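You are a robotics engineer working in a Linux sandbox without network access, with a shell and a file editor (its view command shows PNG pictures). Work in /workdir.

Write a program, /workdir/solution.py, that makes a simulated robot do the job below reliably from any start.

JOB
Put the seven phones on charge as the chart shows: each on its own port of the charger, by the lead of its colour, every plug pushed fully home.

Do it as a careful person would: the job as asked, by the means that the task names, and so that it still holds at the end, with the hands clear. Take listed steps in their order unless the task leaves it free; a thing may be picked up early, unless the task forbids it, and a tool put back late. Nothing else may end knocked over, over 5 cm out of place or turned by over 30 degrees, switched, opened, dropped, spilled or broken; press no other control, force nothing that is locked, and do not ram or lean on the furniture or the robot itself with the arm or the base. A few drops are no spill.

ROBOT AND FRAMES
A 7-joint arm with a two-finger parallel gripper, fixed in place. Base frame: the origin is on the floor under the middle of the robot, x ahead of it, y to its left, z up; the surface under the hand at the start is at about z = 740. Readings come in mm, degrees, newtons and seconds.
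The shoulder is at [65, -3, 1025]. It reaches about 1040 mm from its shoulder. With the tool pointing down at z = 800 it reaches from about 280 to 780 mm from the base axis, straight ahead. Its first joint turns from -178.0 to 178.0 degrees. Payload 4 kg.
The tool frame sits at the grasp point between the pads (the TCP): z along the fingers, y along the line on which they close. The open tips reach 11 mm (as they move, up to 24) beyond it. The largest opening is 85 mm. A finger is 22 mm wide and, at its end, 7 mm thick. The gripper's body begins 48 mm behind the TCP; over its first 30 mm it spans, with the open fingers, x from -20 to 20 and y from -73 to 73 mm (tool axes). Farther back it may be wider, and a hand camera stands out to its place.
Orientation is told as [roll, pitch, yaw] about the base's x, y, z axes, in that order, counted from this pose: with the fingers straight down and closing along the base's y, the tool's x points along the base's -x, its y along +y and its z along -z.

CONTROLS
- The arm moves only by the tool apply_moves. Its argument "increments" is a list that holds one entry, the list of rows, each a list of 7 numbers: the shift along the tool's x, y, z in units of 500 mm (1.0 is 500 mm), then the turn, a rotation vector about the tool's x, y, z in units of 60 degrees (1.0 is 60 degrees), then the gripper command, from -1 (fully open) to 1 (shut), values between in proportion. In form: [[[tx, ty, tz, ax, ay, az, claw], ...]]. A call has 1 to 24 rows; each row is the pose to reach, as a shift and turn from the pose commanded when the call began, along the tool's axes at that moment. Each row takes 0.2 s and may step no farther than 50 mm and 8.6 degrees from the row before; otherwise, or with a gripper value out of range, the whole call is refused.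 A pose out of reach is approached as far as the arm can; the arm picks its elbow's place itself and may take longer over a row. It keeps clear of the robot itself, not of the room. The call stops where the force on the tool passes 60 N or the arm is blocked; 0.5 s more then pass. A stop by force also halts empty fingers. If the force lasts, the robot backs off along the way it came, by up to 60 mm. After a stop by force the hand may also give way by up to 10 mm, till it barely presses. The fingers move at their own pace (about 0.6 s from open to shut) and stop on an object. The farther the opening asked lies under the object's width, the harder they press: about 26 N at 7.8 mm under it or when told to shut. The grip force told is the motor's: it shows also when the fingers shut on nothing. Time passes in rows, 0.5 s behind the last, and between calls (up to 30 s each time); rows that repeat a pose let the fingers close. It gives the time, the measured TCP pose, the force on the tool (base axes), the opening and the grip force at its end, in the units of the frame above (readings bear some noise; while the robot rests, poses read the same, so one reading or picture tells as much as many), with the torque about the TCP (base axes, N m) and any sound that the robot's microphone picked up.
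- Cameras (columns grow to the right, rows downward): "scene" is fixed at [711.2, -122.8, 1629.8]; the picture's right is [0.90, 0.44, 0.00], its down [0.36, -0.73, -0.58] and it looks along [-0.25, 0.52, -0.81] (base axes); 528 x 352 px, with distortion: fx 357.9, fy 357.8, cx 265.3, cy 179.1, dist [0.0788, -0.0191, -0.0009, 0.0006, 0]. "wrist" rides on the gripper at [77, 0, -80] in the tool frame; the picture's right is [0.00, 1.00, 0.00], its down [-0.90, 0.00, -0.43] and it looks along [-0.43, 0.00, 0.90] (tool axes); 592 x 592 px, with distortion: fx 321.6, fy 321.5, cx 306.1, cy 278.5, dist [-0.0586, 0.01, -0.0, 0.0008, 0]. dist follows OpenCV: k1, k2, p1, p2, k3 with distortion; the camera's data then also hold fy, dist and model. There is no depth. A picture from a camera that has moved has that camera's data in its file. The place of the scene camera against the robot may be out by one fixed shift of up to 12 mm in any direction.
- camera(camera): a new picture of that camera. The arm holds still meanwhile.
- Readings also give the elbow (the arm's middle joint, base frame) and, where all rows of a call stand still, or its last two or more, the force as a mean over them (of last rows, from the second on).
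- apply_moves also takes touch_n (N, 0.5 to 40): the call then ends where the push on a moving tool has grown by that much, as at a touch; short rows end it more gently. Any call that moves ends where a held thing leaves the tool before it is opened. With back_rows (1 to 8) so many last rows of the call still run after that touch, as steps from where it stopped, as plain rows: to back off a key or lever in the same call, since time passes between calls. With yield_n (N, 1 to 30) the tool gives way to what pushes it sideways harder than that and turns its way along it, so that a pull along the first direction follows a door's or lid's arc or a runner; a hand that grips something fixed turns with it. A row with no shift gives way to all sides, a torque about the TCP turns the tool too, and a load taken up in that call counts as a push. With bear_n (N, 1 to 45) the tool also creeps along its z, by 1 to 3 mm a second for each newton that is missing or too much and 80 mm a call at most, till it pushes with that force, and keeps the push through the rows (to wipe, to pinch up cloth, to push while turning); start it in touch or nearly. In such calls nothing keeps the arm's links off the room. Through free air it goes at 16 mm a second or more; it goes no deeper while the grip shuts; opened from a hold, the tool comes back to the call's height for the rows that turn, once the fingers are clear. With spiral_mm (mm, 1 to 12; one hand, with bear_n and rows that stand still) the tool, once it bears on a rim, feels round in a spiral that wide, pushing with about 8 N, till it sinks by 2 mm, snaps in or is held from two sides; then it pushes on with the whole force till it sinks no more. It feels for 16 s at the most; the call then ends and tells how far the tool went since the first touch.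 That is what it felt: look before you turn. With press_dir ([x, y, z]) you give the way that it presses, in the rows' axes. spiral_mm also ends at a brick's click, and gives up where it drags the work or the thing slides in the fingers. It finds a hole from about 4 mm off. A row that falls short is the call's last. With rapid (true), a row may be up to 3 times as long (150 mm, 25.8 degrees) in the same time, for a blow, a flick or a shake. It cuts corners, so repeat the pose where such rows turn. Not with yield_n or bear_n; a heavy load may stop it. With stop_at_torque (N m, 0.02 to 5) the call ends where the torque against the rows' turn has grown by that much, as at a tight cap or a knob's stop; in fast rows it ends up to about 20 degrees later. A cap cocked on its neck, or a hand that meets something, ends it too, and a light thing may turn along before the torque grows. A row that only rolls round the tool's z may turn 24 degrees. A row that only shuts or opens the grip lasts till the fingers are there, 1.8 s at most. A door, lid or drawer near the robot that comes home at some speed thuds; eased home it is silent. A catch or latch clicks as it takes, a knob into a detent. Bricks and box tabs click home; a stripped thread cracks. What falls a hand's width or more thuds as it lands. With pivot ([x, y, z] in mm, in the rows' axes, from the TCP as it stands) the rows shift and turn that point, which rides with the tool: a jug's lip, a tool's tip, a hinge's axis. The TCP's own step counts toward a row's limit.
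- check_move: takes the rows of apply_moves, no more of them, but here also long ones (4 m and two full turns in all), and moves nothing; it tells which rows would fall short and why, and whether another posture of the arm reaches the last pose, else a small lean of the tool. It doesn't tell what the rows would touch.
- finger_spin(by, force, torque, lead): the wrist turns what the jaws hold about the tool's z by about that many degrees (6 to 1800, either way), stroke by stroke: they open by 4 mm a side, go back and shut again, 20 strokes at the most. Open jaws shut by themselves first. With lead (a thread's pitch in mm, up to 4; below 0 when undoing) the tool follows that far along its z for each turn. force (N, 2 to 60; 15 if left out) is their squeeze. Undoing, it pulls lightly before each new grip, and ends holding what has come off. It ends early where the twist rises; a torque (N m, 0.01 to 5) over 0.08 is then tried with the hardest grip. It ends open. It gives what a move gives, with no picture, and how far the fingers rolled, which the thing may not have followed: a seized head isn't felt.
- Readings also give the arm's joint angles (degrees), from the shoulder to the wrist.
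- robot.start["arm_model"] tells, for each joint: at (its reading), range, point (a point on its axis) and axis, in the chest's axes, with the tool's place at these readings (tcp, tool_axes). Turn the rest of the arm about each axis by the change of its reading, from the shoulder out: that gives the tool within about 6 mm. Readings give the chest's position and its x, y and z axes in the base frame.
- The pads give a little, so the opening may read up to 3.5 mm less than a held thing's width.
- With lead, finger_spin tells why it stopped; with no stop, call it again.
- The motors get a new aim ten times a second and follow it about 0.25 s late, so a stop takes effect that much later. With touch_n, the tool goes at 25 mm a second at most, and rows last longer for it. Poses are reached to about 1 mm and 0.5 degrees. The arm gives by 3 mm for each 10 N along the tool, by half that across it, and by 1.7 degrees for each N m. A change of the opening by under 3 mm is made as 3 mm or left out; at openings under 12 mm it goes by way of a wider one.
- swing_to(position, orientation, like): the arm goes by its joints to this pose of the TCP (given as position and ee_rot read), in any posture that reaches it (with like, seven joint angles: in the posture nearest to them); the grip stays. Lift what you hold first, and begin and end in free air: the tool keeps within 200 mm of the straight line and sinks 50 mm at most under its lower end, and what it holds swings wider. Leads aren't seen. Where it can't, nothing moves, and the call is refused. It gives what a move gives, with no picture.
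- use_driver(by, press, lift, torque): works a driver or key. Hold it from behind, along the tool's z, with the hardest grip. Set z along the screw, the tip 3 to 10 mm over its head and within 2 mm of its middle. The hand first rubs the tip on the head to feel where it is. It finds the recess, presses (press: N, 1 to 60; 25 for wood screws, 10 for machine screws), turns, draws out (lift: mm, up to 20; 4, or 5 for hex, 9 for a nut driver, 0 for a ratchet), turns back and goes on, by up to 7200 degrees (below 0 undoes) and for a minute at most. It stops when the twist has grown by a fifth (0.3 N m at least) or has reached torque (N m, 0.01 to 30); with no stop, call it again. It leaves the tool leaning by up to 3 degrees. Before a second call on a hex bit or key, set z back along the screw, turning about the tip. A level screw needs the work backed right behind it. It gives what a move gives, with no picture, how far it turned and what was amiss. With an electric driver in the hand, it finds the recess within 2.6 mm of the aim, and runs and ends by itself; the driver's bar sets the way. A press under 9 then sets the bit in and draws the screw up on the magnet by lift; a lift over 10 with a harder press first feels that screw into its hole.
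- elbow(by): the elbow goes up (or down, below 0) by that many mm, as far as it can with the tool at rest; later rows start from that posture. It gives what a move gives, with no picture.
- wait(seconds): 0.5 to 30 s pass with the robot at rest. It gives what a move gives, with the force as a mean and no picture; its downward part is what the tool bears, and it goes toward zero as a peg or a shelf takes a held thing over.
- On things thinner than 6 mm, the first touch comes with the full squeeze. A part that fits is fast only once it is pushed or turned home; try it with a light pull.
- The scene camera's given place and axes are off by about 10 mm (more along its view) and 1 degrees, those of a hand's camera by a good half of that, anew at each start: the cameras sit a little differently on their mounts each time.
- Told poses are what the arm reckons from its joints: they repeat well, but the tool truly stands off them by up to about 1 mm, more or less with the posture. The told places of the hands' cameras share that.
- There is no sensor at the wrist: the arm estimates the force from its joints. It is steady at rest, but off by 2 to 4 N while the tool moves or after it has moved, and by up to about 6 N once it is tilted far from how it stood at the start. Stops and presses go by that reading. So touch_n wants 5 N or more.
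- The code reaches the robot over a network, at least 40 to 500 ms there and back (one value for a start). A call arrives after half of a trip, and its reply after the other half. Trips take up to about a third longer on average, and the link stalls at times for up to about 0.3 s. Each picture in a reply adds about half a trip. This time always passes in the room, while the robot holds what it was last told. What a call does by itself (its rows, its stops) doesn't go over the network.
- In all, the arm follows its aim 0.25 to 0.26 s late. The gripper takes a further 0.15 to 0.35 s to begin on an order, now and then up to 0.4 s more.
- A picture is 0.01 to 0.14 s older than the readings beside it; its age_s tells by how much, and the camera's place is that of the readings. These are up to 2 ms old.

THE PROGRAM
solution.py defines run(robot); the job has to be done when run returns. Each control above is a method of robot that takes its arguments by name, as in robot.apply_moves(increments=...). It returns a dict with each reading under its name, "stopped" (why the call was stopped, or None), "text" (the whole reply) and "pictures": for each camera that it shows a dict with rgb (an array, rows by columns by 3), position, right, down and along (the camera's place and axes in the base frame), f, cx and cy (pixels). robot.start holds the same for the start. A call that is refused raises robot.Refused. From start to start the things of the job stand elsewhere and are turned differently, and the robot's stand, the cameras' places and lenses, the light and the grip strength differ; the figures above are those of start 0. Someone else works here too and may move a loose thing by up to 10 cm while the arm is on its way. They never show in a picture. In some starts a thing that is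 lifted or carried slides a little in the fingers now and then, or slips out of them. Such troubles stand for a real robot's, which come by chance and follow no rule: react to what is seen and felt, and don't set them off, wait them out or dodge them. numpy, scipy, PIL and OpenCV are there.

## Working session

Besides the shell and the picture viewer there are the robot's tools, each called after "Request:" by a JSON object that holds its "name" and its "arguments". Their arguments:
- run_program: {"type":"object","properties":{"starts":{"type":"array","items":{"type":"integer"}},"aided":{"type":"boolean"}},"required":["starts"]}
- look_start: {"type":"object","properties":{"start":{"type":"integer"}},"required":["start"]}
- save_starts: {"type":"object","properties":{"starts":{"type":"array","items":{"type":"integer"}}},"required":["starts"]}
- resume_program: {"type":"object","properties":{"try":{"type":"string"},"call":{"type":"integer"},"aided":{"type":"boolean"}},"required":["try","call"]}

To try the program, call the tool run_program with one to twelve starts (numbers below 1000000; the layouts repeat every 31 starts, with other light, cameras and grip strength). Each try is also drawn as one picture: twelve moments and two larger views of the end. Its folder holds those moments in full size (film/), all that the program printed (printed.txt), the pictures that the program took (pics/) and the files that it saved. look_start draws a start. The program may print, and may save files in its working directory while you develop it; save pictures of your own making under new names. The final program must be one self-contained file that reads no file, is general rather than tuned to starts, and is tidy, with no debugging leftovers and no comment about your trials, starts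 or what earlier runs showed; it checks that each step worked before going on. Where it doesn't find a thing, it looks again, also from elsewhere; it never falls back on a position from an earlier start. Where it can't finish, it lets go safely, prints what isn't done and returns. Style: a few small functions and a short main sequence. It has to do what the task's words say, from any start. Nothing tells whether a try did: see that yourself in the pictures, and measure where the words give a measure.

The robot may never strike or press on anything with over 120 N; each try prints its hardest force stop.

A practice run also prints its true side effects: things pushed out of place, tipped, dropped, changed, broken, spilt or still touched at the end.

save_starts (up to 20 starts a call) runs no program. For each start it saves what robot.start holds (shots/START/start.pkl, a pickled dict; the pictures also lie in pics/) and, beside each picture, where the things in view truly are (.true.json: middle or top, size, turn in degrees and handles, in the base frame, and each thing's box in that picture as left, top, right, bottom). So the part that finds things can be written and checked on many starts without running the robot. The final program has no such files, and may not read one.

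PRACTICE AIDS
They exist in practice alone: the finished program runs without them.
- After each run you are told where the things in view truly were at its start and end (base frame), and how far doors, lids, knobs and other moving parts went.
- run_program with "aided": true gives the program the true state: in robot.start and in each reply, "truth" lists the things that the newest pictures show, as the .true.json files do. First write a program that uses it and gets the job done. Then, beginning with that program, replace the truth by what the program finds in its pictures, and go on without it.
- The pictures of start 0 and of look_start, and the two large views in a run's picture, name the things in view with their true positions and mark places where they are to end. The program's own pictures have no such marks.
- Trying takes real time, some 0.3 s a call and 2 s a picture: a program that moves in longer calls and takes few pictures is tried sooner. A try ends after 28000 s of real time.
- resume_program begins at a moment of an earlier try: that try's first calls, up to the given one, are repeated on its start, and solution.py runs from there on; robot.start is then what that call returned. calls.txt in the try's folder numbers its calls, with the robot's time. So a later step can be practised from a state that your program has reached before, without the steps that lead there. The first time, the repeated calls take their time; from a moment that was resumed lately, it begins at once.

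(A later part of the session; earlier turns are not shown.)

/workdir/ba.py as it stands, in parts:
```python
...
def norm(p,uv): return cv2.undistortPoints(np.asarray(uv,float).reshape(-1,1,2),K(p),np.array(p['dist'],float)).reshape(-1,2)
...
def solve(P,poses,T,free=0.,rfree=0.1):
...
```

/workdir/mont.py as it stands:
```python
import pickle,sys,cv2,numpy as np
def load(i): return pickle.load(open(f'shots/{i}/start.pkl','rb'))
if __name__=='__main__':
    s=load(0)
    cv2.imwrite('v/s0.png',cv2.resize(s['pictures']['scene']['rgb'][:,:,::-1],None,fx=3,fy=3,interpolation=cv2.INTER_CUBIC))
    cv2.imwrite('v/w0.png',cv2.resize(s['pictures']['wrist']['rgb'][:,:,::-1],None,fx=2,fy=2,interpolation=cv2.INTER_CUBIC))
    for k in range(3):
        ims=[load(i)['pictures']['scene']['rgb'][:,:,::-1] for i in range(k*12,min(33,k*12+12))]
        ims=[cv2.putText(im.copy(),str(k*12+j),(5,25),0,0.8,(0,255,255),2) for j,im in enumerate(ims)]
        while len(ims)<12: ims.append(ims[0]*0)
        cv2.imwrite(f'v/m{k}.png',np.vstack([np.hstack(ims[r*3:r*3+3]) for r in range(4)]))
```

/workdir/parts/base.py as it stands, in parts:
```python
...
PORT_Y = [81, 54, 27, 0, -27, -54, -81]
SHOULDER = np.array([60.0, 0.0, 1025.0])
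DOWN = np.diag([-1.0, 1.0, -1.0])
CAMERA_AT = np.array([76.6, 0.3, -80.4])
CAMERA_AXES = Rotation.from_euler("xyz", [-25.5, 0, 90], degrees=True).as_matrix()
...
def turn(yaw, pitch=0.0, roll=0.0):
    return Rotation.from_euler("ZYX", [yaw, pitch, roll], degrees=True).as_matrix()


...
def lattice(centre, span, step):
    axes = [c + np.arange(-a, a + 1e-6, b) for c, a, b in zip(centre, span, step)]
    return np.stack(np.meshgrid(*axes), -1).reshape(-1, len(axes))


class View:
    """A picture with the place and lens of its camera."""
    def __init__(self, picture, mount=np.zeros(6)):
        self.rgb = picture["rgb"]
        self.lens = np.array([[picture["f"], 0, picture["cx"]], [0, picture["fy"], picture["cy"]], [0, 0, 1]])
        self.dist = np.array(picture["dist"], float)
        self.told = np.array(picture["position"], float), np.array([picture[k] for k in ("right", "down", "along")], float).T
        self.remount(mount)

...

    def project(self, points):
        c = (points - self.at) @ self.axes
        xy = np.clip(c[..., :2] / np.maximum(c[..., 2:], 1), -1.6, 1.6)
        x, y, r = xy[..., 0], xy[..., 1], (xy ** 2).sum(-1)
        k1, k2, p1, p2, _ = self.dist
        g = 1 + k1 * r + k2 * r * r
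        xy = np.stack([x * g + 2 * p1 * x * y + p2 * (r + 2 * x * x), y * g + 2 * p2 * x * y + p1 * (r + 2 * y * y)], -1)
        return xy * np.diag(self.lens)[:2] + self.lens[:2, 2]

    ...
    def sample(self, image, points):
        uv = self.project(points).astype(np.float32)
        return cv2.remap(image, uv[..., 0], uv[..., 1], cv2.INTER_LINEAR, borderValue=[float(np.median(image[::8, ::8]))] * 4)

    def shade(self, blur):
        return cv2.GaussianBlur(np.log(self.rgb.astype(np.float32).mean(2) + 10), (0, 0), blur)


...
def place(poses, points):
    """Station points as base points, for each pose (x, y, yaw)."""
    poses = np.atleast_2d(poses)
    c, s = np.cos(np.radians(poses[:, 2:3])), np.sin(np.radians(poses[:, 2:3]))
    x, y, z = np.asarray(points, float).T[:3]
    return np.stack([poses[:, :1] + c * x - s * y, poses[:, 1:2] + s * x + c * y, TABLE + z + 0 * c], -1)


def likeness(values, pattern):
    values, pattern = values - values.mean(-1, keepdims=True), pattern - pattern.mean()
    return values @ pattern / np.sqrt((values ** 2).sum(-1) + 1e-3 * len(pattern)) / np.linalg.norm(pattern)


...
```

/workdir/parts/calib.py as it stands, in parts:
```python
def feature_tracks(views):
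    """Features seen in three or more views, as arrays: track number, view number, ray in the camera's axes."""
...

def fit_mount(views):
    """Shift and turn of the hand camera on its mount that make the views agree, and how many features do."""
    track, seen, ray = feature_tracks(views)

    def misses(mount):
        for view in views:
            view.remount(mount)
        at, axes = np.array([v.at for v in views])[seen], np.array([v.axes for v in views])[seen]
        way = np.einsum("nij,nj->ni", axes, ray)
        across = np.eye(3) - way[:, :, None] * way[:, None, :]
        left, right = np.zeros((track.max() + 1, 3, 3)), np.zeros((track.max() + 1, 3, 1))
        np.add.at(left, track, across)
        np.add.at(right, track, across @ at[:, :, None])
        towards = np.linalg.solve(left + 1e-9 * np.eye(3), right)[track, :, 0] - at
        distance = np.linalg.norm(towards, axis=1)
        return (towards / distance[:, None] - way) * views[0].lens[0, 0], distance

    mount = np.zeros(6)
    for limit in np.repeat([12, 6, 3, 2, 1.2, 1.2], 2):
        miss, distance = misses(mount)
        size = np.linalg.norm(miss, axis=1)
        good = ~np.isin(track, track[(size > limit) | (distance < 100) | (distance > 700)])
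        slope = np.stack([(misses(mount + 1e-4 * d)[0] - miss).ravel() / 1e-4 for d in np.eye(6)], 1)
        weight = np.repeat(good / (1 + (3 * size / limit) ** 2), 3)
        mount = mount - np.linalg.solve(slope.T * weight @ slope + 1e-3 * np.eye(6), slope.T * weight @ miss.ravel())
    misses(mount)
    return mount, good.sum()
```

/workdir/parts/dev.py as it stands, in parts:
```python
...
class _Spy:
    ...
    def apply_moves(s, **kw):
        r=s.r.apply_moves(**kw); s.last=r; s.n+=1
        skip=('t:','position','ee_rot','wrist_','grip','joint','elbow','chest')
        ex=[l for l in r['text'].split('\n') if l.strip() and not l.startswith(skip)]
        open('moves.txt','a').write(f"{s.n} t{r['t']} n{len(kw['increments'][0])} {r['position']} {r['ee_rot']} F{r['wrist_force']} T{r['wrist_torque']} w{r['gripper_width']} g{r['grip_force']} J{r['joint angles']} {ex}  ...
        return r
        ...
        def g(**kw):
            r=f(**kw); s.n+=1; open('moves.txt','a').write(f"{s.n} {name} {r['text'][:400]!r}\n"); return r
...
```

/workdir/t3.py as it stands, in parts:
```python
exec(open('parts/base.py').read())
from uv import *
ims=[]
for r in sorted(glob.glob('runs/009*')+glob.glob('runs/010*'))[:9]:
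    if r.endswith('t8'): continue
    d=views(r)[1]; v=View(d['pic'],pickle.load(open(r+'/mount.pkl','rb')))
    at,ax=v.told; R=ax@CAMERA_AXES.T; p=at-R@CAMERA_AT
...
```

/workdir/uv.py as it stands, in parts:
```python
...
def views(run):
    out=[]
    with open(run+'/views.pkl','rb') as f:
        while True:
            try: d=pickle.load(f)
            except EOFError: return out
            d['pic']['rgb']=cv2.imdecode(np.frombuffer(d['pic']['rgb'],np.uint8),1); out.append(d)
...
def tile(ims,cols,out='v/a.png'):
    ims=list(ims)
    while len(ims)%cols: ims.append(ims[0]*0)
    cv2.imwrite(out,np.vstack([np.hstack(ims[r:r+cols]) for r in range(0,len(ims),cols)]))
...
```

View /workdir/v/a.png

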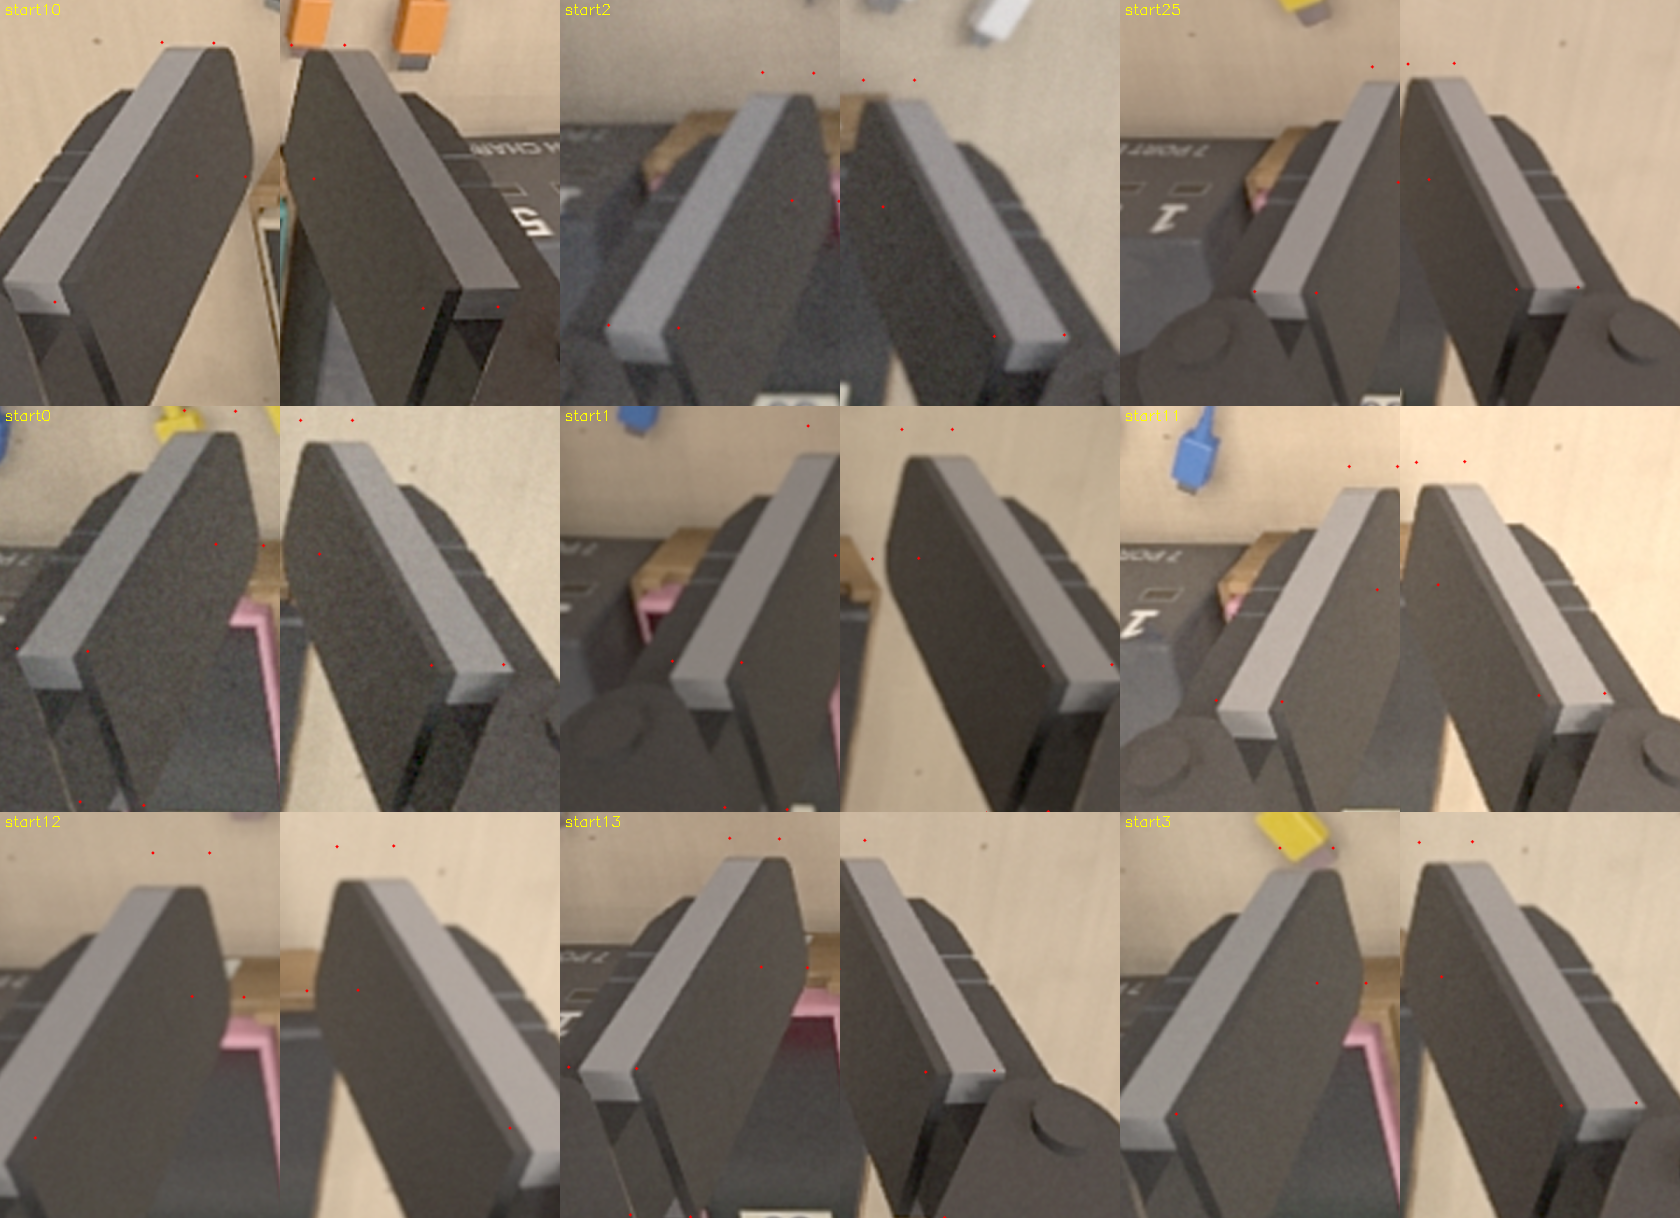

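```bash
cd /workdir; cat > t4.py <<'EOF'
exec(open('parts/base.py').read())
from uv import *
np.set_printoptions(precision=2,suppress=True,linewidth=200)
ims=[]; A=[]
for r in sorted(glob.glob('runs/009*')+glob.glob('runs/010*')):
    if r.endswith('t8'): continue
    D=views(r); d=D[1]; v=View(d['pic'],pickle.load(open(r+'/mount.pkl','rb')))
    at,ax=v.told; R=ax@CAMERA_AXES.T; p=at-R@CAMERA_AT
    G=np.percentile([q['pic']['rgb'].mean(2) for q in D],75,axis=0).astype(np.float32)
    t=np.arange(-4,4,0.05); out=[]
    for s in(-1,1):
        def edge(P,n,sign):
            X=np.array(P,float)[:,None,:]+t[None,:,None]*n
            q=cv2.GaussianBlur(v.sample(G,(X*[1,s,1])@R.T+p).mean(0)[None],(0,0),4)[0]; g=sign*np.gradient(q); return t[g.argmax()]
        out.append([edge([(11,43.7,z) for z in range(-20,5)],np.array([0,1,0]),1),edge([(11,49.1,z) for z in range(-22,-8)],np.array([0,1,0]),-1),
          edge([(x,42.5,9) for x in range(-5,7)],np.array([0,0,1]),1),edge([(-11,42.5,z) for z in range(-20,3)],np.array([-1,0,0]),1),edge([(11,y,-26.5) for y in np.arange(45,48,.3)],np.array([0,0,1]),1)])
    print(r[9:],np.array(out).ravel(),d['last']['gripper_width'],R.T@(np.array(d['last']['position'])-p)); A.append(np.ravel(out))
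    ims.append(G[300:540,60:550].astype(np.uint8))
print(np.median(A,0),np.std(A,0))
tile(ims[:6],3)
EOF
python t4.py
```

```text
start10 [-0.45 -0.7   1.2   2.05  1.9   3.2   2.95 -1.75  2.5  -1.15] 85.2 [-0.94 -0.14 -0.05]
start2 [ 0.25  0.1   1.05 -0.2  -0.7   0.45  0.3   0.9  -0.85 -0.7 ] 85.1 [0.82 0.97 0.33]
start25 [ 0.6   0.35  1.4  -0.35 -0.1   0.95  0.7   0.95 -1.35 -0.05] 85.1 [-0.41  1.63 -0.62]
start0 [-0.1  -0.4   1.75  0.6  -0.85  0.75  0.45  0.05 -1.05 -0.95] 85.1 [ 0.21 -0.02  0.25]
start1 [-0.35 -0.65  1.05  1.25 -2.05  0.4   0.15 -0.5  -0.7  -1.85] 85.0 [0.93 0.86 0.43]
start11 [-0.25 -0.6   2.    1.15 -1.2   0.7   0.4  -0.25 -1.   -1.2 ] 85.1 [-0.65  1.49 -0.  ]
start12 [ 0.1  -0.2  -0.55 -0.15 -3.   -0.5  -0.75  0.6   0.85 -2.3 ] 85.1 [ 0.77 -0.29  0.28]
start13 [-0.75 -1.1   3.55  1.95 -0.5   1.35  1.   -0.8  -2.55 -0.25] 85.2 [-0.83 -1.05  0.08]
start3 [-0.3  -0.65  2.45  1.05 -0.5   0.85  0.6   0.15 -1.45 -0.6 ] 85.1 [-1.55  0.55  0.04]
start4 [-0.1  -0.4   0.85  0.55 -1.8   0.05 -0.25  0.15  0.05 -1.8 ] 85.2 [-0.63 -0.69  0.08]
start5 [ 0.3   0.05  2.9   0.15  0.5   1.35  1.1   0.65 -2.1   0.6 ] 85.3 [-0.05 -0.41  0.57]
start6 [-0.85 -1.1   2.05  1.75 -1.65  0.4   0.2  -0.25 -1.05 -1.5 ] 85.1 [-0.23  0.01  0.02]
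start7 [-0.2  -0.45  2.25  0.7  -0.4   0.85  0.65  0.4  -1.65 -0.35] 85.3 [-0.03 -0.31  0.18]
start9 [ 0.15 -0.2   1.2   0.35 -3.55  0.35  0.05  0.6  -0.35 -1.15] 85.3 [0.51 0.27 0.54]
[-0.15 -0.43  1.57  0.65 -0.78  0.72  0.42  0.15 -1.03 -1.05] [0.39 0.41 0.97 0.76 1.34 0.82 0.81 0.71 1.22 0.76]
```

View /workdir/v/a.png

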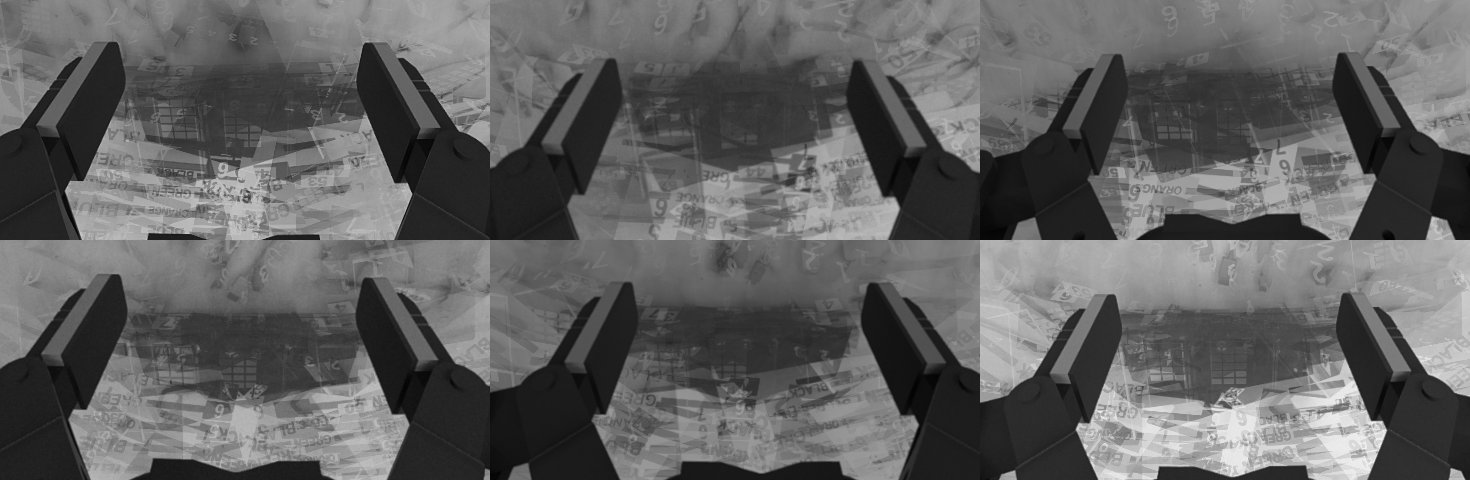

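```bash
cd /workdir; cat > t5.py <<'EOF'
exec(open('parts/base.py').read())
from uv import *
np.set_printoptions(precision=2,suppress=True,linewidth=200)
from mont import load
for r in ['runs/010_start11','runs/010_start3','runs/009_start25']:
    D=views(r); s=load(int(r.split('start')[1]))
    for d in [dict(pic=s['pictures']['wrist'],last=s)]+D:
        v=View(d['pic']); at,ax=v.told; L=d['last']; R=turn(*L['ee_rot'][::-1])@DOWN
        print(r[9:],R.T@(at-L['position']),Rotation.from_matrix(R.T@ax@CAMERA_AXES.T).as_rotvec(degrees=True),np.round(L['joint angles']).astype(int))
EOF
python t5.py
```

```text
start11 [ 76.7   -0.73 -80.7 ] [0.08 0.   0.06] [97 10 -2 89  0 81 81]
start11 [ 76.96  -0.93 -80.5 ] [ 0.1  -0.07  0.1 ] [ 62  31   4  64  -2  85 152]
start11 [ 77.21  -1.03 -80.43] [0.08 0.03 0.02] [ 79  59  -2  26  -2 102 144]
start11 [ 76.4   -0.42 -80.52] [ 0.1  -0.12 -0.01] [ 73  42  17  77  -5  50 107]
start11 [ 76.54  -0.71 -80.29] [ 0.05 -0.03  0.07] [ 72  45  18  84   9  36 127]
start11 [ 76.89  -0.51 -80.89] [ 0.1  -0.05  0.08] [ 30  47 -24  74   4  50 173]
start11 [ 77.14  -1.13 -80.56] [0.03 0.05 0.01] [ 50  41 -18  65   8  83 149]
start11 [ 77.43  -0.99 -80.39] [ 0.03 -0.03  0.04] [  59   51   67   67  -40   94 -136]
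start11 [ 77.47  -0.46 -80.64] [0.03 0.12 0.09] [ 70  45  49  85 -48  57 -85]
start11 [ 77.34  -0.94 -80.7 ] [0.11 0.05 0.  ] [  71   48   46   90  -67   49 -102]
start11 [ 77.28  -1.   -80.16] [0.04 0.05 0.03] [  92   67   80   69  -55   74 -158]
start11 [ 78.05  -0.84 -80.31] [0.09 0.04 0.06] [  79   53   75   71  -45   96 -138]
start3 [ 77.5  -1.  -81. ] [-0.06 -0.04  0.03] [ 36  26  -4  71   2  83 140]
start3 [ 77.59  -0.53 -80.87] [-0.11 -0.    0.1 ] [ 49  17 -16  86   5  77 140]
start3 [ 78.32  -0.23 -80.28] [-0.05 -0.12  0.07] [ 66  41 -20  64   8  83 139]
start3 [ 76.94  -1.19 -80.72] [-0.03  0.03  0.08] [ 59  31   4  97   7  40 102]
start3 [ 77.16  -0.97 -80.8 ] [-0.05 -0.05  0.06] [ 59  35   8 103  28  25 115]
start3 [ 77.94  -0.38 -80.88] [-0.07 -0.08 -0.01] [  5  46 -48  89  25  47 164]
start3 [ 78.04  -0.67 -80.28] [-0.04  0.03 -0.01] [ 24  35 -45  85  20  77 142]
start3 [ 78.21  -0.04 -80.51] [ 0.   -0.07  0.03] [  41   36   38   78  -17   79 -140]
start3 [ 77.65   0.51 -80.79] [ 0.09 -0.08  0.04] [ 40  31  14  99 -22  41 -92]
start3 [ 77.72   0.39 -81.08] [ 0.05 -0.08  0.03] [  38   35    7  104  -44   29 -104]
start3 [ 78.1   -0.59 -80.62] [-0.03 -0.05  0.09] [  88   48   60   91  -34   52 -158]
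start3 [ 78.28  -0.59 -80.14] [-0.01  0.05  0.06] [  70   35   56   88  -25   79 -139]
start25 [ 76.1   -0.83 -79.8 ] [ 0.06  0.01 -0.02] [ -7  16 -37  80   9  88 151]
start25 [ 76.19  -1.1  -81.  ] [-0.01  0.1   0.06] [ 60  43 -44  53  28  93 115]
start25 [ 76.88  -1.28 -79.91] [ 0.06  0.09 -0.03] [ 82  70 -44   3  38 114 139]
start25 [ 76.86  -1.38 -79.7 ] [ 0.04 -0.02 -0.02] [ 76  72 -51   1  47 114 128]
start25 [ 76.26  -1.07 -79.81] [ 0.01  0.08 -0.08] [ 45  53 -42  80  66  60  86]
start25 [ 76.63  -1.32 -80.43] [0.04 0.09 0.08] [ 18  61 -67  75  52  61 138]
start25 [ 76.69  -1.11 -79.92] [0.1  0.08 0.06] [ 39  53 -63  62  39  92 124]
start25 [ 77.05  -0.99 -79.85] [ 0.08  0.08 -0.04] [  45   38   20   70  -10   82 -162]
start25 [ 77.6   -0.38 -79.69] [-0.07  0.04  0.05] [  46   73   20    2  -23  117 -127]
start25 [ 76.94  -0.79 -80.08] [ 0.01  0.11 -0.04] [  71   45   37   91  -60   42 -110]
start25 [ 76.98  -1.16 -79.57] [-0.01  0.06  0.02] [  94   65   74   66  -49   74 -167]
start25 [ 76.81  -1.17 -79.4 ] [ 0.04  0.11 -0.01] [  83   50   70   72  -41   94 -145]
```

```bash
cd /workdir; python - <<'EOF'
s=open('parts/base.py').read()
s=s.replace("CAMERA_AT = np.array([76.6, 0.3, -80.4])","CAMERA_AT = np.array([76.6, 0.0, -80.4])")
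a=s.index("        self.told = np.array"); b=s.index("    def project")
s=s[:a]+'''        self.hand_axes = np.array([picture[k] for k in ("right", "down", "along")], float).T @ CAMERA_AXES.T
        self.hand = picture["position"] - self.hand_axes @ CAMERA_AT
        self.remount(mount)

    def remount(self, mount):
        axes = self.hand_axes @ Rotation.from_rotvec(mount[3:], degrees=True).as_matrix()
        self.at, self.axes = self.hand + self.hand_axes @ mount[:3] + axes @ CAMERA_AT, axes @ CAMERA_AXES

'''+s[b:]
open('parts/base.py','w').write(s)
s=open('parts/calib.py').read()
s=s[:s.index("def fit_mount")]+'''def feature_misses(views, tracks, mount):
    """How far (pixels) each ray passes by the point where its track's rays meet, and that point's distance."""
    track, seen, ray = tracks
    for view in views:
        view.remount(mount)
    at = np.array([view.at for view in views])[seen]
    way = np.einsum("nij,nj->ni", np.array([view.axes for view in views])[seen], ray)
    across = np.eye(3) - way[:, :, None] * way[:, None, :]
    left, right = np.zeros((track.max() + 1, 3, 3)), np.zeros((track.max() + 1, 3, 1))
    np.add.at(left, track, across)
    np.add.at(right, track, across @ at[:, :, None])
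    towards = np.linalg.solve(left + 1e-9 * np.eye(3), right)[track, :, 0] - at
    distance = np.linalg.norm(towards, axis=1)
    return (towards / distance[:, None] - way) * views[0].lens[0, 0], distance


def agree(views, tracks, mount, free, limits):
    """Changes the mount along the free directions till the views agree on their features."""
    for limit in np.repeat(limits, 2):
        miss, distance = feature_misses(views, tracks, mount)
        size = np.linalg.norm(miss, axis=1)
        good = ~np.isin(tracks[0], tracks[0][(size > limit) | (distance < 100) | (distance > 700)])
        slope = np.array([(feature_misses(views, tracks, mount + 1e-4 * d)[0] - miss).ravel() / 1e-4 for d in free])
        weighted = slope * np.repeat(good / (1 + (3 * size / limit) ** 2), 3)
        mount = mount - np.linalg.solve(weighted @ slope.T + 1e-3 * np.eye(len(free)), weighted @ miss.ravel()) @ free
    return mount, good.sum()


def finger_shift(views, mount):
    """The camera's shift that puts the outline of the open pads on their picture."""
    edges = [(11, 44, z, 0, 1, 0) for z in range(-20, 5, 2)] + [(11, 49.1, z, 0, -1, 0) for z in range(-22, -8)]
    edges += [(x, 42.5, 9.9, 0, 0, 1) for x in range(-5, 7)] + [(-10.8, 42.5, z, -1, 0, 0) for z in range(-20, 3, 2)]
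    edges = np.vstack([edges, np.array(edges) * [1, -1, 1, 1, -1, 1]])
    grey = np.percentile([view.rgb.mean(2) for view in views], 75, axis=0).astype(np.float32)
    view, shift = views[0], np.zeros(3)
    view.remount(mount)
    for span, gap in ((6, 0.8), (1.2, 0.4), (0.4, 0.4)):
        shifts = lattice(shift, [span] * 3, [span / 8] * 3)
        light, dark = (view.sample(grey, view.hand + (edges[:, :3] + side * edges[:, 3:] - shifts[:, None]) @ view.hand_axes.T)
                       for side in (gap, -gap))
        shift = shifts[(light - dark).sum(1).argmax()]
    return shift


def fit_mount(views):
    """Shift and turn of the hand camera on its mount, and the number of features that bear it out."""
    tracks = feature_tracks(views)
    mount, _ = agree(views, tracks, np.zeros(6), np.eye(6), [12, 6, 3, 2, 1.2])
    for _ in range(2):
        mount[:3] += finger_shift(views, mount)
        mount, support = agree(views, tracks, mount, np.eye(6)[3:], [4, 2, 1.2])
    for view in views:
        view.remount(mount)
    return mount, support


def rim_marks(width, height):
    """Points (y, z, lightness) on a port's light rim, inside it and around it."""
    angle = np.radians(np.arange(0, 360, 15))
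    ring = np.c_[np.cos(angle), np.sin(angle)]
    if width > height:
        ring /= np.abs(ring).max(1, keepdims=True)
    return np.vstack([np.c_[ring * (np.array([width, height]) / 2 + out), np.full(len(ring), light)]
                      for out, light in ((0, 1), (-1.3, -0.7), (1.3, -0.3))])


def fit_charger(views, pose):
    """The charger's pose from the digits and port rims on its face, and how well the rims match."""
    digits = [(0, y + a, 54.5 + b, 1) for y in PORT_Y for a in (-1.5, 1.5) for b in (-3, 0, 3)]
    digits += [(0, y + a, z, -1) for y in PORT_Y for a, z in ((-11, 54), (11, 54), (-11, 45), (11, 45), (0, 65), (0, 28))]
    rims = [(0, y + a, PORT_Z + b, light) for y in PORT_Y for a, b, light in rim_marks(14, 6.7)]
    for marks, blur, span, step in ((digits, 2.5, (36, 40, 8), (3, 2.5, 2)), (digits, 2, (4, 4, 2), (0.5, 0.5, 0.5)),
                                    (rims, 0.7, (2, 2, 1), (0.4, 0.4, 0.25)), (rims, 0.7, (0.4, 0.4, 0.3), (0.1, 0.1, 0.1))):
        marks, poses = np.array(marks), lattice(pose, span, step)
        points = place(poses, marks)
        scores = np.mean([likeness(view.sample(view.shade(blur), points), marks[:, 3]) for view in views], 0)
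        pose = poses[scores.argmax()]
    return pose, scores.max()
'''
open('parts/calib.py','w').write(s)
EOF
sed -i 's/^SHOULDER = /PORT_Z = 38.0\nSHOULDER = /' parts/base.py
cat > t2.py <<'EOF'
exec(open('parts/base.py').read()); exec(open('parts/calib.py').read())
from uv import *; import time
np.set_printoptions(precision=2,suppress=True,linewidth=200)
for r in sorted(sum([glob.glob('runs/%s*'%a) for a in sys.argv[1:]],[])):
    if r=='runs/010_start8': continue
    D=views(r); V=[View(d['pic']) for d in D]; t=time.time()
    m,n=fit_mount(V); pose,sc=fit_charger([V[i] for i in (2,3,4,7,8,9)],D[-1]['note']['pose']); t=time.time()-t
    V1=[View(D[i]['pic']) for i in (0,1,2,3,4,5)]; m1,n1=fit_mount(V1); p1,s1=fit_charger(V1[2:5],D[-1]['note']['pose'])
    V2=[View(D[i]['pic']) for i in (0,6,7,8,9,10)]; m2,n2=fit_mount(V2); p2,s2=fit_charger(V2[2:5],D[-1]['note']['pose'])
    pickle.dump((m,pose),open(r+'/mount.pkl','wb'))
    print(r[9:],m,n,round(t,1),pose,round(sc,2),'|',m1-m,p1-pose,'|',m2-m,p2-pose)
EOF
python t2.py 009 010
```

```text
start10 [-0.84  2.19  0.36  0.15  0.09 -0.05] 317 2.1 [643.7 140.3   0. ] 0.37 | [-0.06 -0.07 -0.19  0.08 -0.23 -0.04] [0.9 0.2 0.1] | [-0.03 -0.03 -0.22  0.18 -0.01 -0.07] [-0.4 -0.5  0.1]
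start2 [ 6.69  0.68  0.2   0.04  0.54 -0.62] 527 2.3 [393.9 520.5  45. ] 0.36 | [-0.   -0.04  0.09 -0.    0.06 -0.09] [-0.1  0.   0. ] | [-0.03 -0.   -0.34 -0.11 -0.01  0.01] [0.  0.1 0.2]
start25 [ 12.33  -1.31 -10.11   0.02  -0.45   0.38] 436 2.2 [427.4  554.3   45.25] 0.46 | [ 0.03  0.03  0.1   0.07 -0.04  0.04] [ 0.2 -0.2 -0.1] | [ 0.04  0.03 -0.01  0.01 -0.03  0.07] [-0.1  0.1  0. ]
start0 [-1.94  1.94 -1.68  0.29 -0.55 -0.64] 437 2.7 [533.6 449.8  45. ] 0.47 | [ 0.03 -0.03 -0.08  0.04  0.03 -0.07] [-0.1 -0.1  0. ] | [ 0.03 -0.01 -0.01 -0.    0.01  0.01] [0.1 0.  0. ]
start1 [ 1.9  -4.91 -3.2   0.23 -0.51 -0.16] 624 2.4 [428.6 414.4  45. ] 0.52 | [ 0.03  0.   -0.43 -0.03  0.08  0.02] [-0.1  0.   0. ] | [ 0.05 -0.05 -0.12  0.05  0.01 -0.04] [ 0.3 -0.1  0. ]
start11 [ 8.51 -0.98 -5.48 -0.36  0.35  0.22] 530 2.4 [463.3 519.1  45.1] 0.54 | [-0.04 -0.02 -0.06  0.01  0.05 -0.01] [-0.2 -0.1 -0.1] | [-0.02 -0.   -0.02  0.03  0.   -0.02] [0.2  0.1  0.05]
start12 [-4.08  1.44  8.81 -0.42  0.09  0.32] 795 2.5 [498.3 484.2  45. ] 0.39 | [ 0.01 -0.03 -0.04 -0.1   0.06 -0.1 ] [-0.2  0.4  0.1] | [ 0.01  0.04 -0.18 -0.07  0.08  0.07] [ 0.  -0.4  0. ]
start13 [ 2.94  5.15 -5.54 -0.4   0.42 -0.33] 435 2.4 [426.7 484.1  44.9] 0.62 | [-0.   -0.02  0.11  0.05 -0.04  0.03] [ 0.   -0.3  -0.05] | [ 0.01 -0.03 -0.1   0.07 -0.05  0.  ] [0.3 0.3 0.1]
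start3 [-1.32  2.68  1.87 -0.61 -0.8   0.21] 604 2.7 [498.  412.3  45. ] 0.56 | [ 0.03 -0.    0.12  0.05  0.    0.01] [-0.1 -0.2  0. ] | [-0.02  0.04 -0.09  0.03 -0.07  0.01] [0.2 0.3 0. ]
start4 [ 1.19 -4.35 -2.75 -0.65  0.22  0.23] 544 2.7 [461.2 378.   45.1] 0.58 | [-0.01 -0.01 -0.04 -0.07  0.05 -0.04] [-0.2  0.2  0. ] | [-0.02  0.03  0.03  0.05  0.01 -0.  ] [ 0.3 -0.4  0. ]
start5 [ 4.1  -1.67 -3.99  0.22 -0.02 -0.07] 524 2.9 [462.4 520.2  45. ] 0.53 | [-0.02  0.    0.02  0.08 -0.04  0.04] [ 0.2 -0.3 -0.1] | [-0.02 -0.03 -0.1  -0.05 -0.06  0.04] [-0.1  0.5  0. ]
start6 [-1.39 -0.05 -7.89  0.07 -0.58  0.06] 476 2.4 [462.1  449.3   45.15] 0.39 | [ 0.02 -0.01  0.14  0.01  0.03 -0.06] [-0.4   0.   -0.05] | [-0.01  0.02  0.08  0.05 -0.01  0.04] [ 0.2 -0.2  0. ]
start7 [ 2.31  3.41  8.98 -0.45  0.08 -0.75] 795 2.3 [694.7  90.1   0. ] 0.53 | [ 0.01  0.01 -0.33  0.02  0.05  0.02] [-0.1  0.   0. ] | [-0.06  0.07 -0.25 -0.    0.    0.02] [0.4 0.2 0. ]
start9 [ 9.37 -5.79  3.74  0.13  0.55 -0.27] 597 2.5 [392.5 519.7  45.1] 0.57 | [ 0.03 -0.03  0.08 -0.01  0.02 -0.04] [-0.2  0.1  0. ] | [ 0.01 -0.02 -0.03 -0.01  0.04  0.  ] [ 0.  -0.2  0. ]
```

```bash
cd /workdir; cat > t6.py <<'EOF'
exec(open('parts/base.py').read()); exec(open('parts/calib.py').read())
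from uv import *
ims=[];F=[]
def ortho(v,pose,xs,ys,z):
    P=np.array([(x,y,z) for x in xs for y in ys]); return v.sample(v.rgb,place(pose,P).reshape(len(xs),len(ys),3))
for r in sorted(glob.glob('runs/009*')+glob.glob('runs/010*')):
    if r=='runs/010_start8': continue
    m,pose=pickle.load(open(r+'/mount.pkl','rb')); V=[View(d['pic'],m) for d in views(r)]
    T=sorted([V[i] for i in (1,5,10,6)],key=lambda v:-(turn(pose[2]).T@v.at)[1])
    xs=np.arange(0,-310,-1.); im=np.hstack([ortho(v,pose,xs,np.arange(a,b,-1.),6) for v,(a,b) in zip(T,((540,190),(190,20),(20,-130),(-130,-420)))])
    ims.append(cv2.putText(cv2.resize((255*(im[:,:,::-1]/255.)**.8).astype(np.uint8),None,fx=.9,fy=.9,interpolation=cv2.INTER_AREA),r[9:],(4,270),0,.6,(255,0,0),2))
tile(ims,2)
EOF
python t6.py
```

```text
(no output)
```

View /workdir/v/a.png

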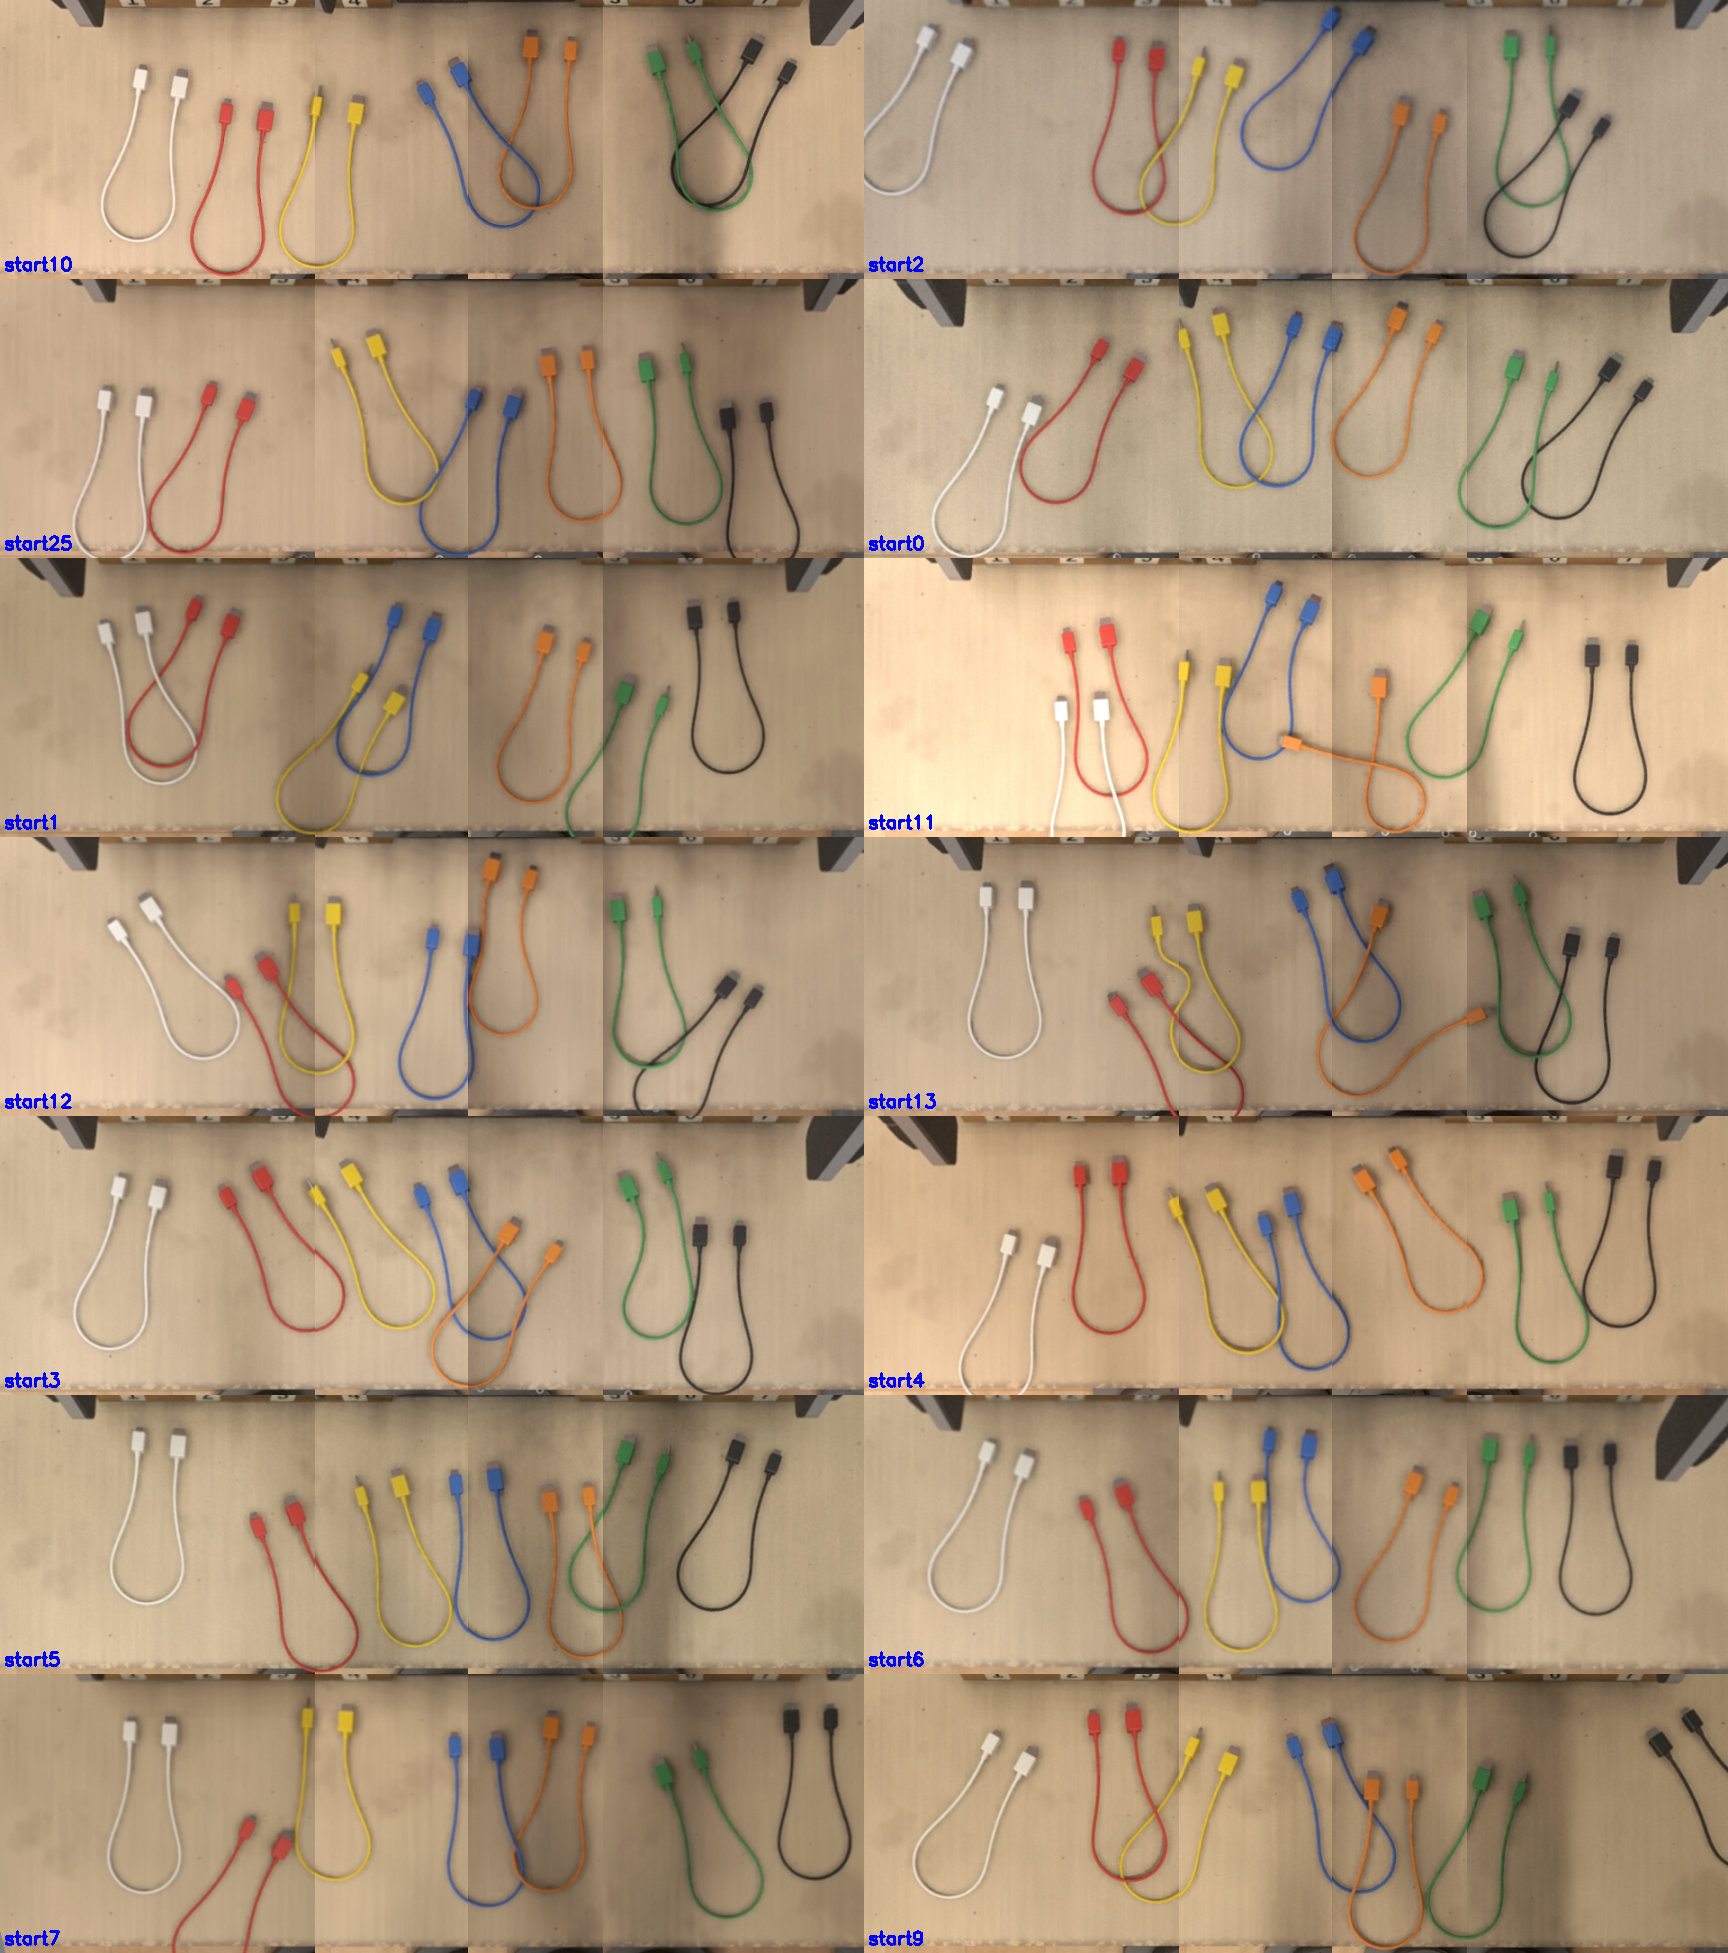

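```bash
cd /workdir; cat > t7.py <<'EOF'
exec(open('parts/base.py').read()); exec(open('parts/calib.py').read())
from uv import *
import matplotlib; matplotlib.use('Agg')
EOF
python t7.py 2>&1 | tail -1; cat > t7.py <<'EOF'
exec(open('parts/base.py').read()); exec(open('parts/calib.py').read())
from uv import *
ims=[]
for r in sorted(glob.glob('runs/009*')+glob.glob('runs/010*')):
    if r=='runs/010_start8': continue
    m,pose=pickle.load(open(r+'/mount.pkl','rb')); V=[View(d['pic'],m) for d in views(r)]
    A=np.full((300,300,3),255,np.uint8); B=A.copy(); tabs=[]
    for v in [V[i] for i in (1,5,10,6)]:
        y0=(turn(pose[2]).T@(v.at-[*pose[:2],0]))[1]
        P=lattice((-140,y0,6),(115,200,0),(1,1,1)); im=v.sample(v.rgb,place(pose,P).reshape(401,231,3))
        L=np.log(im+8.).astype(np.float32); tab=np.median(L.reshape(-1,3),0); tabs.append(np.exp(tab)-8)
        g=cv2.morphologyEx(cv2.GaussianBlur(L,(0,0),1),cv2.MORPH_GRADIENT,np.ones((3,3))).max(2)
        d=(L-tab)[g<0.08]; c=im[g<0.08][:,::-1]
        A[np.clip(200-80*(d[:,1]-d[:,2])*1.2,0,299).astype(int),np.clip(130+100*(d[:,0]-d[:,1]),0,299).astype(int)]=c
        B[np.clip(80-100*d.max(1),0,299).astype(int),np.clip(130+100*(d[:,0]-d[:,2]),0,299).astype(int)]=c
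    print(r[9:],np.round(tabs).astype(int).tolist())
    ims+= [A,B]
M=[np.min(ims[k::2],0) for k in (0,1)]
for k in(0,1):
    M[k]=np.full((300,300,3),255,np.uint8)
    for a in ims[k::2]: w=a.min(2)<255; M[k][w]=a[w]
    M[k]=cv2.resize(M[k],None,fx=2.5,fy=2.5,interpolation=cv2.INTER_NEAREST)
for t in np.arange(-1.5,2.1,.5):
    for k in(0,1): cv2.putText(M[k],str(t),(int(2.5*(130+100*t)),740),0,.4,(0,0,0))
    cv2.putText(M[0],str(t),(0,int(2.5*(200-96*t))),0,.4,(0,0,0)); cv2.putText(M[1],str(t),(0,int(2.5*(80-100*t))),0,.4,(0,0,0))
tile(M,2)
EOF
python t7.py
```

```text
ModuleNotFoundError: No module named 'matplotlib'
start10 [[171, 138, 106], [153, 124, 96], [171, 140, 107], [204, 168, 131]]
start2 [[161, 142, 119], [159, 136, 114], [131, 113, 94], [150, 130, 108]]
start25 [[182, 149, 118], [170, 139, 109], [139, 112, 87], [145, 118, 91]]
start0 [[173, 152, 120], [161, 140, 111], [165, 142, 113], [156, 137, 108]]
start1 [[146, 121, 93], [138, 113, 87], [143, 117, 90], [145, 120, 92]]
start11 [[244, 200, 154], [203, 165, 125], [197, 161, 122], [210, 172, 130]]
start12 [[177, 150, 119], [181, 152, 121], [158, 133, 105], [160, 135, 106]]
start13 [[173, 146, 115], [149, 124, 97], [134, 111, 87], [137, 114, 89]]
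start3 [[182, 156, 122], [179, 152, 120], [157, 133, 104], [161, 138, 107]]
start4 [[189, 152, 111], [168, 134, 98], [170, 136, 100], [171, 138, 101]]
start5 [[183, 159, 123], [166, 143, 110], [158, 135, 102], [154, 132, 101]]
start6 [[169, 144, 112], [172, 146, 112], [144, 121, 91], [152, 128, 98]]
start7 [[161, 135, 101], [175, 145, 109], [138, 114, 86], [132, 108, 80]]
start9 [[179, 148, 108], [173, 142, 103], [148, 120, 88], [130, 106, 76]]
```

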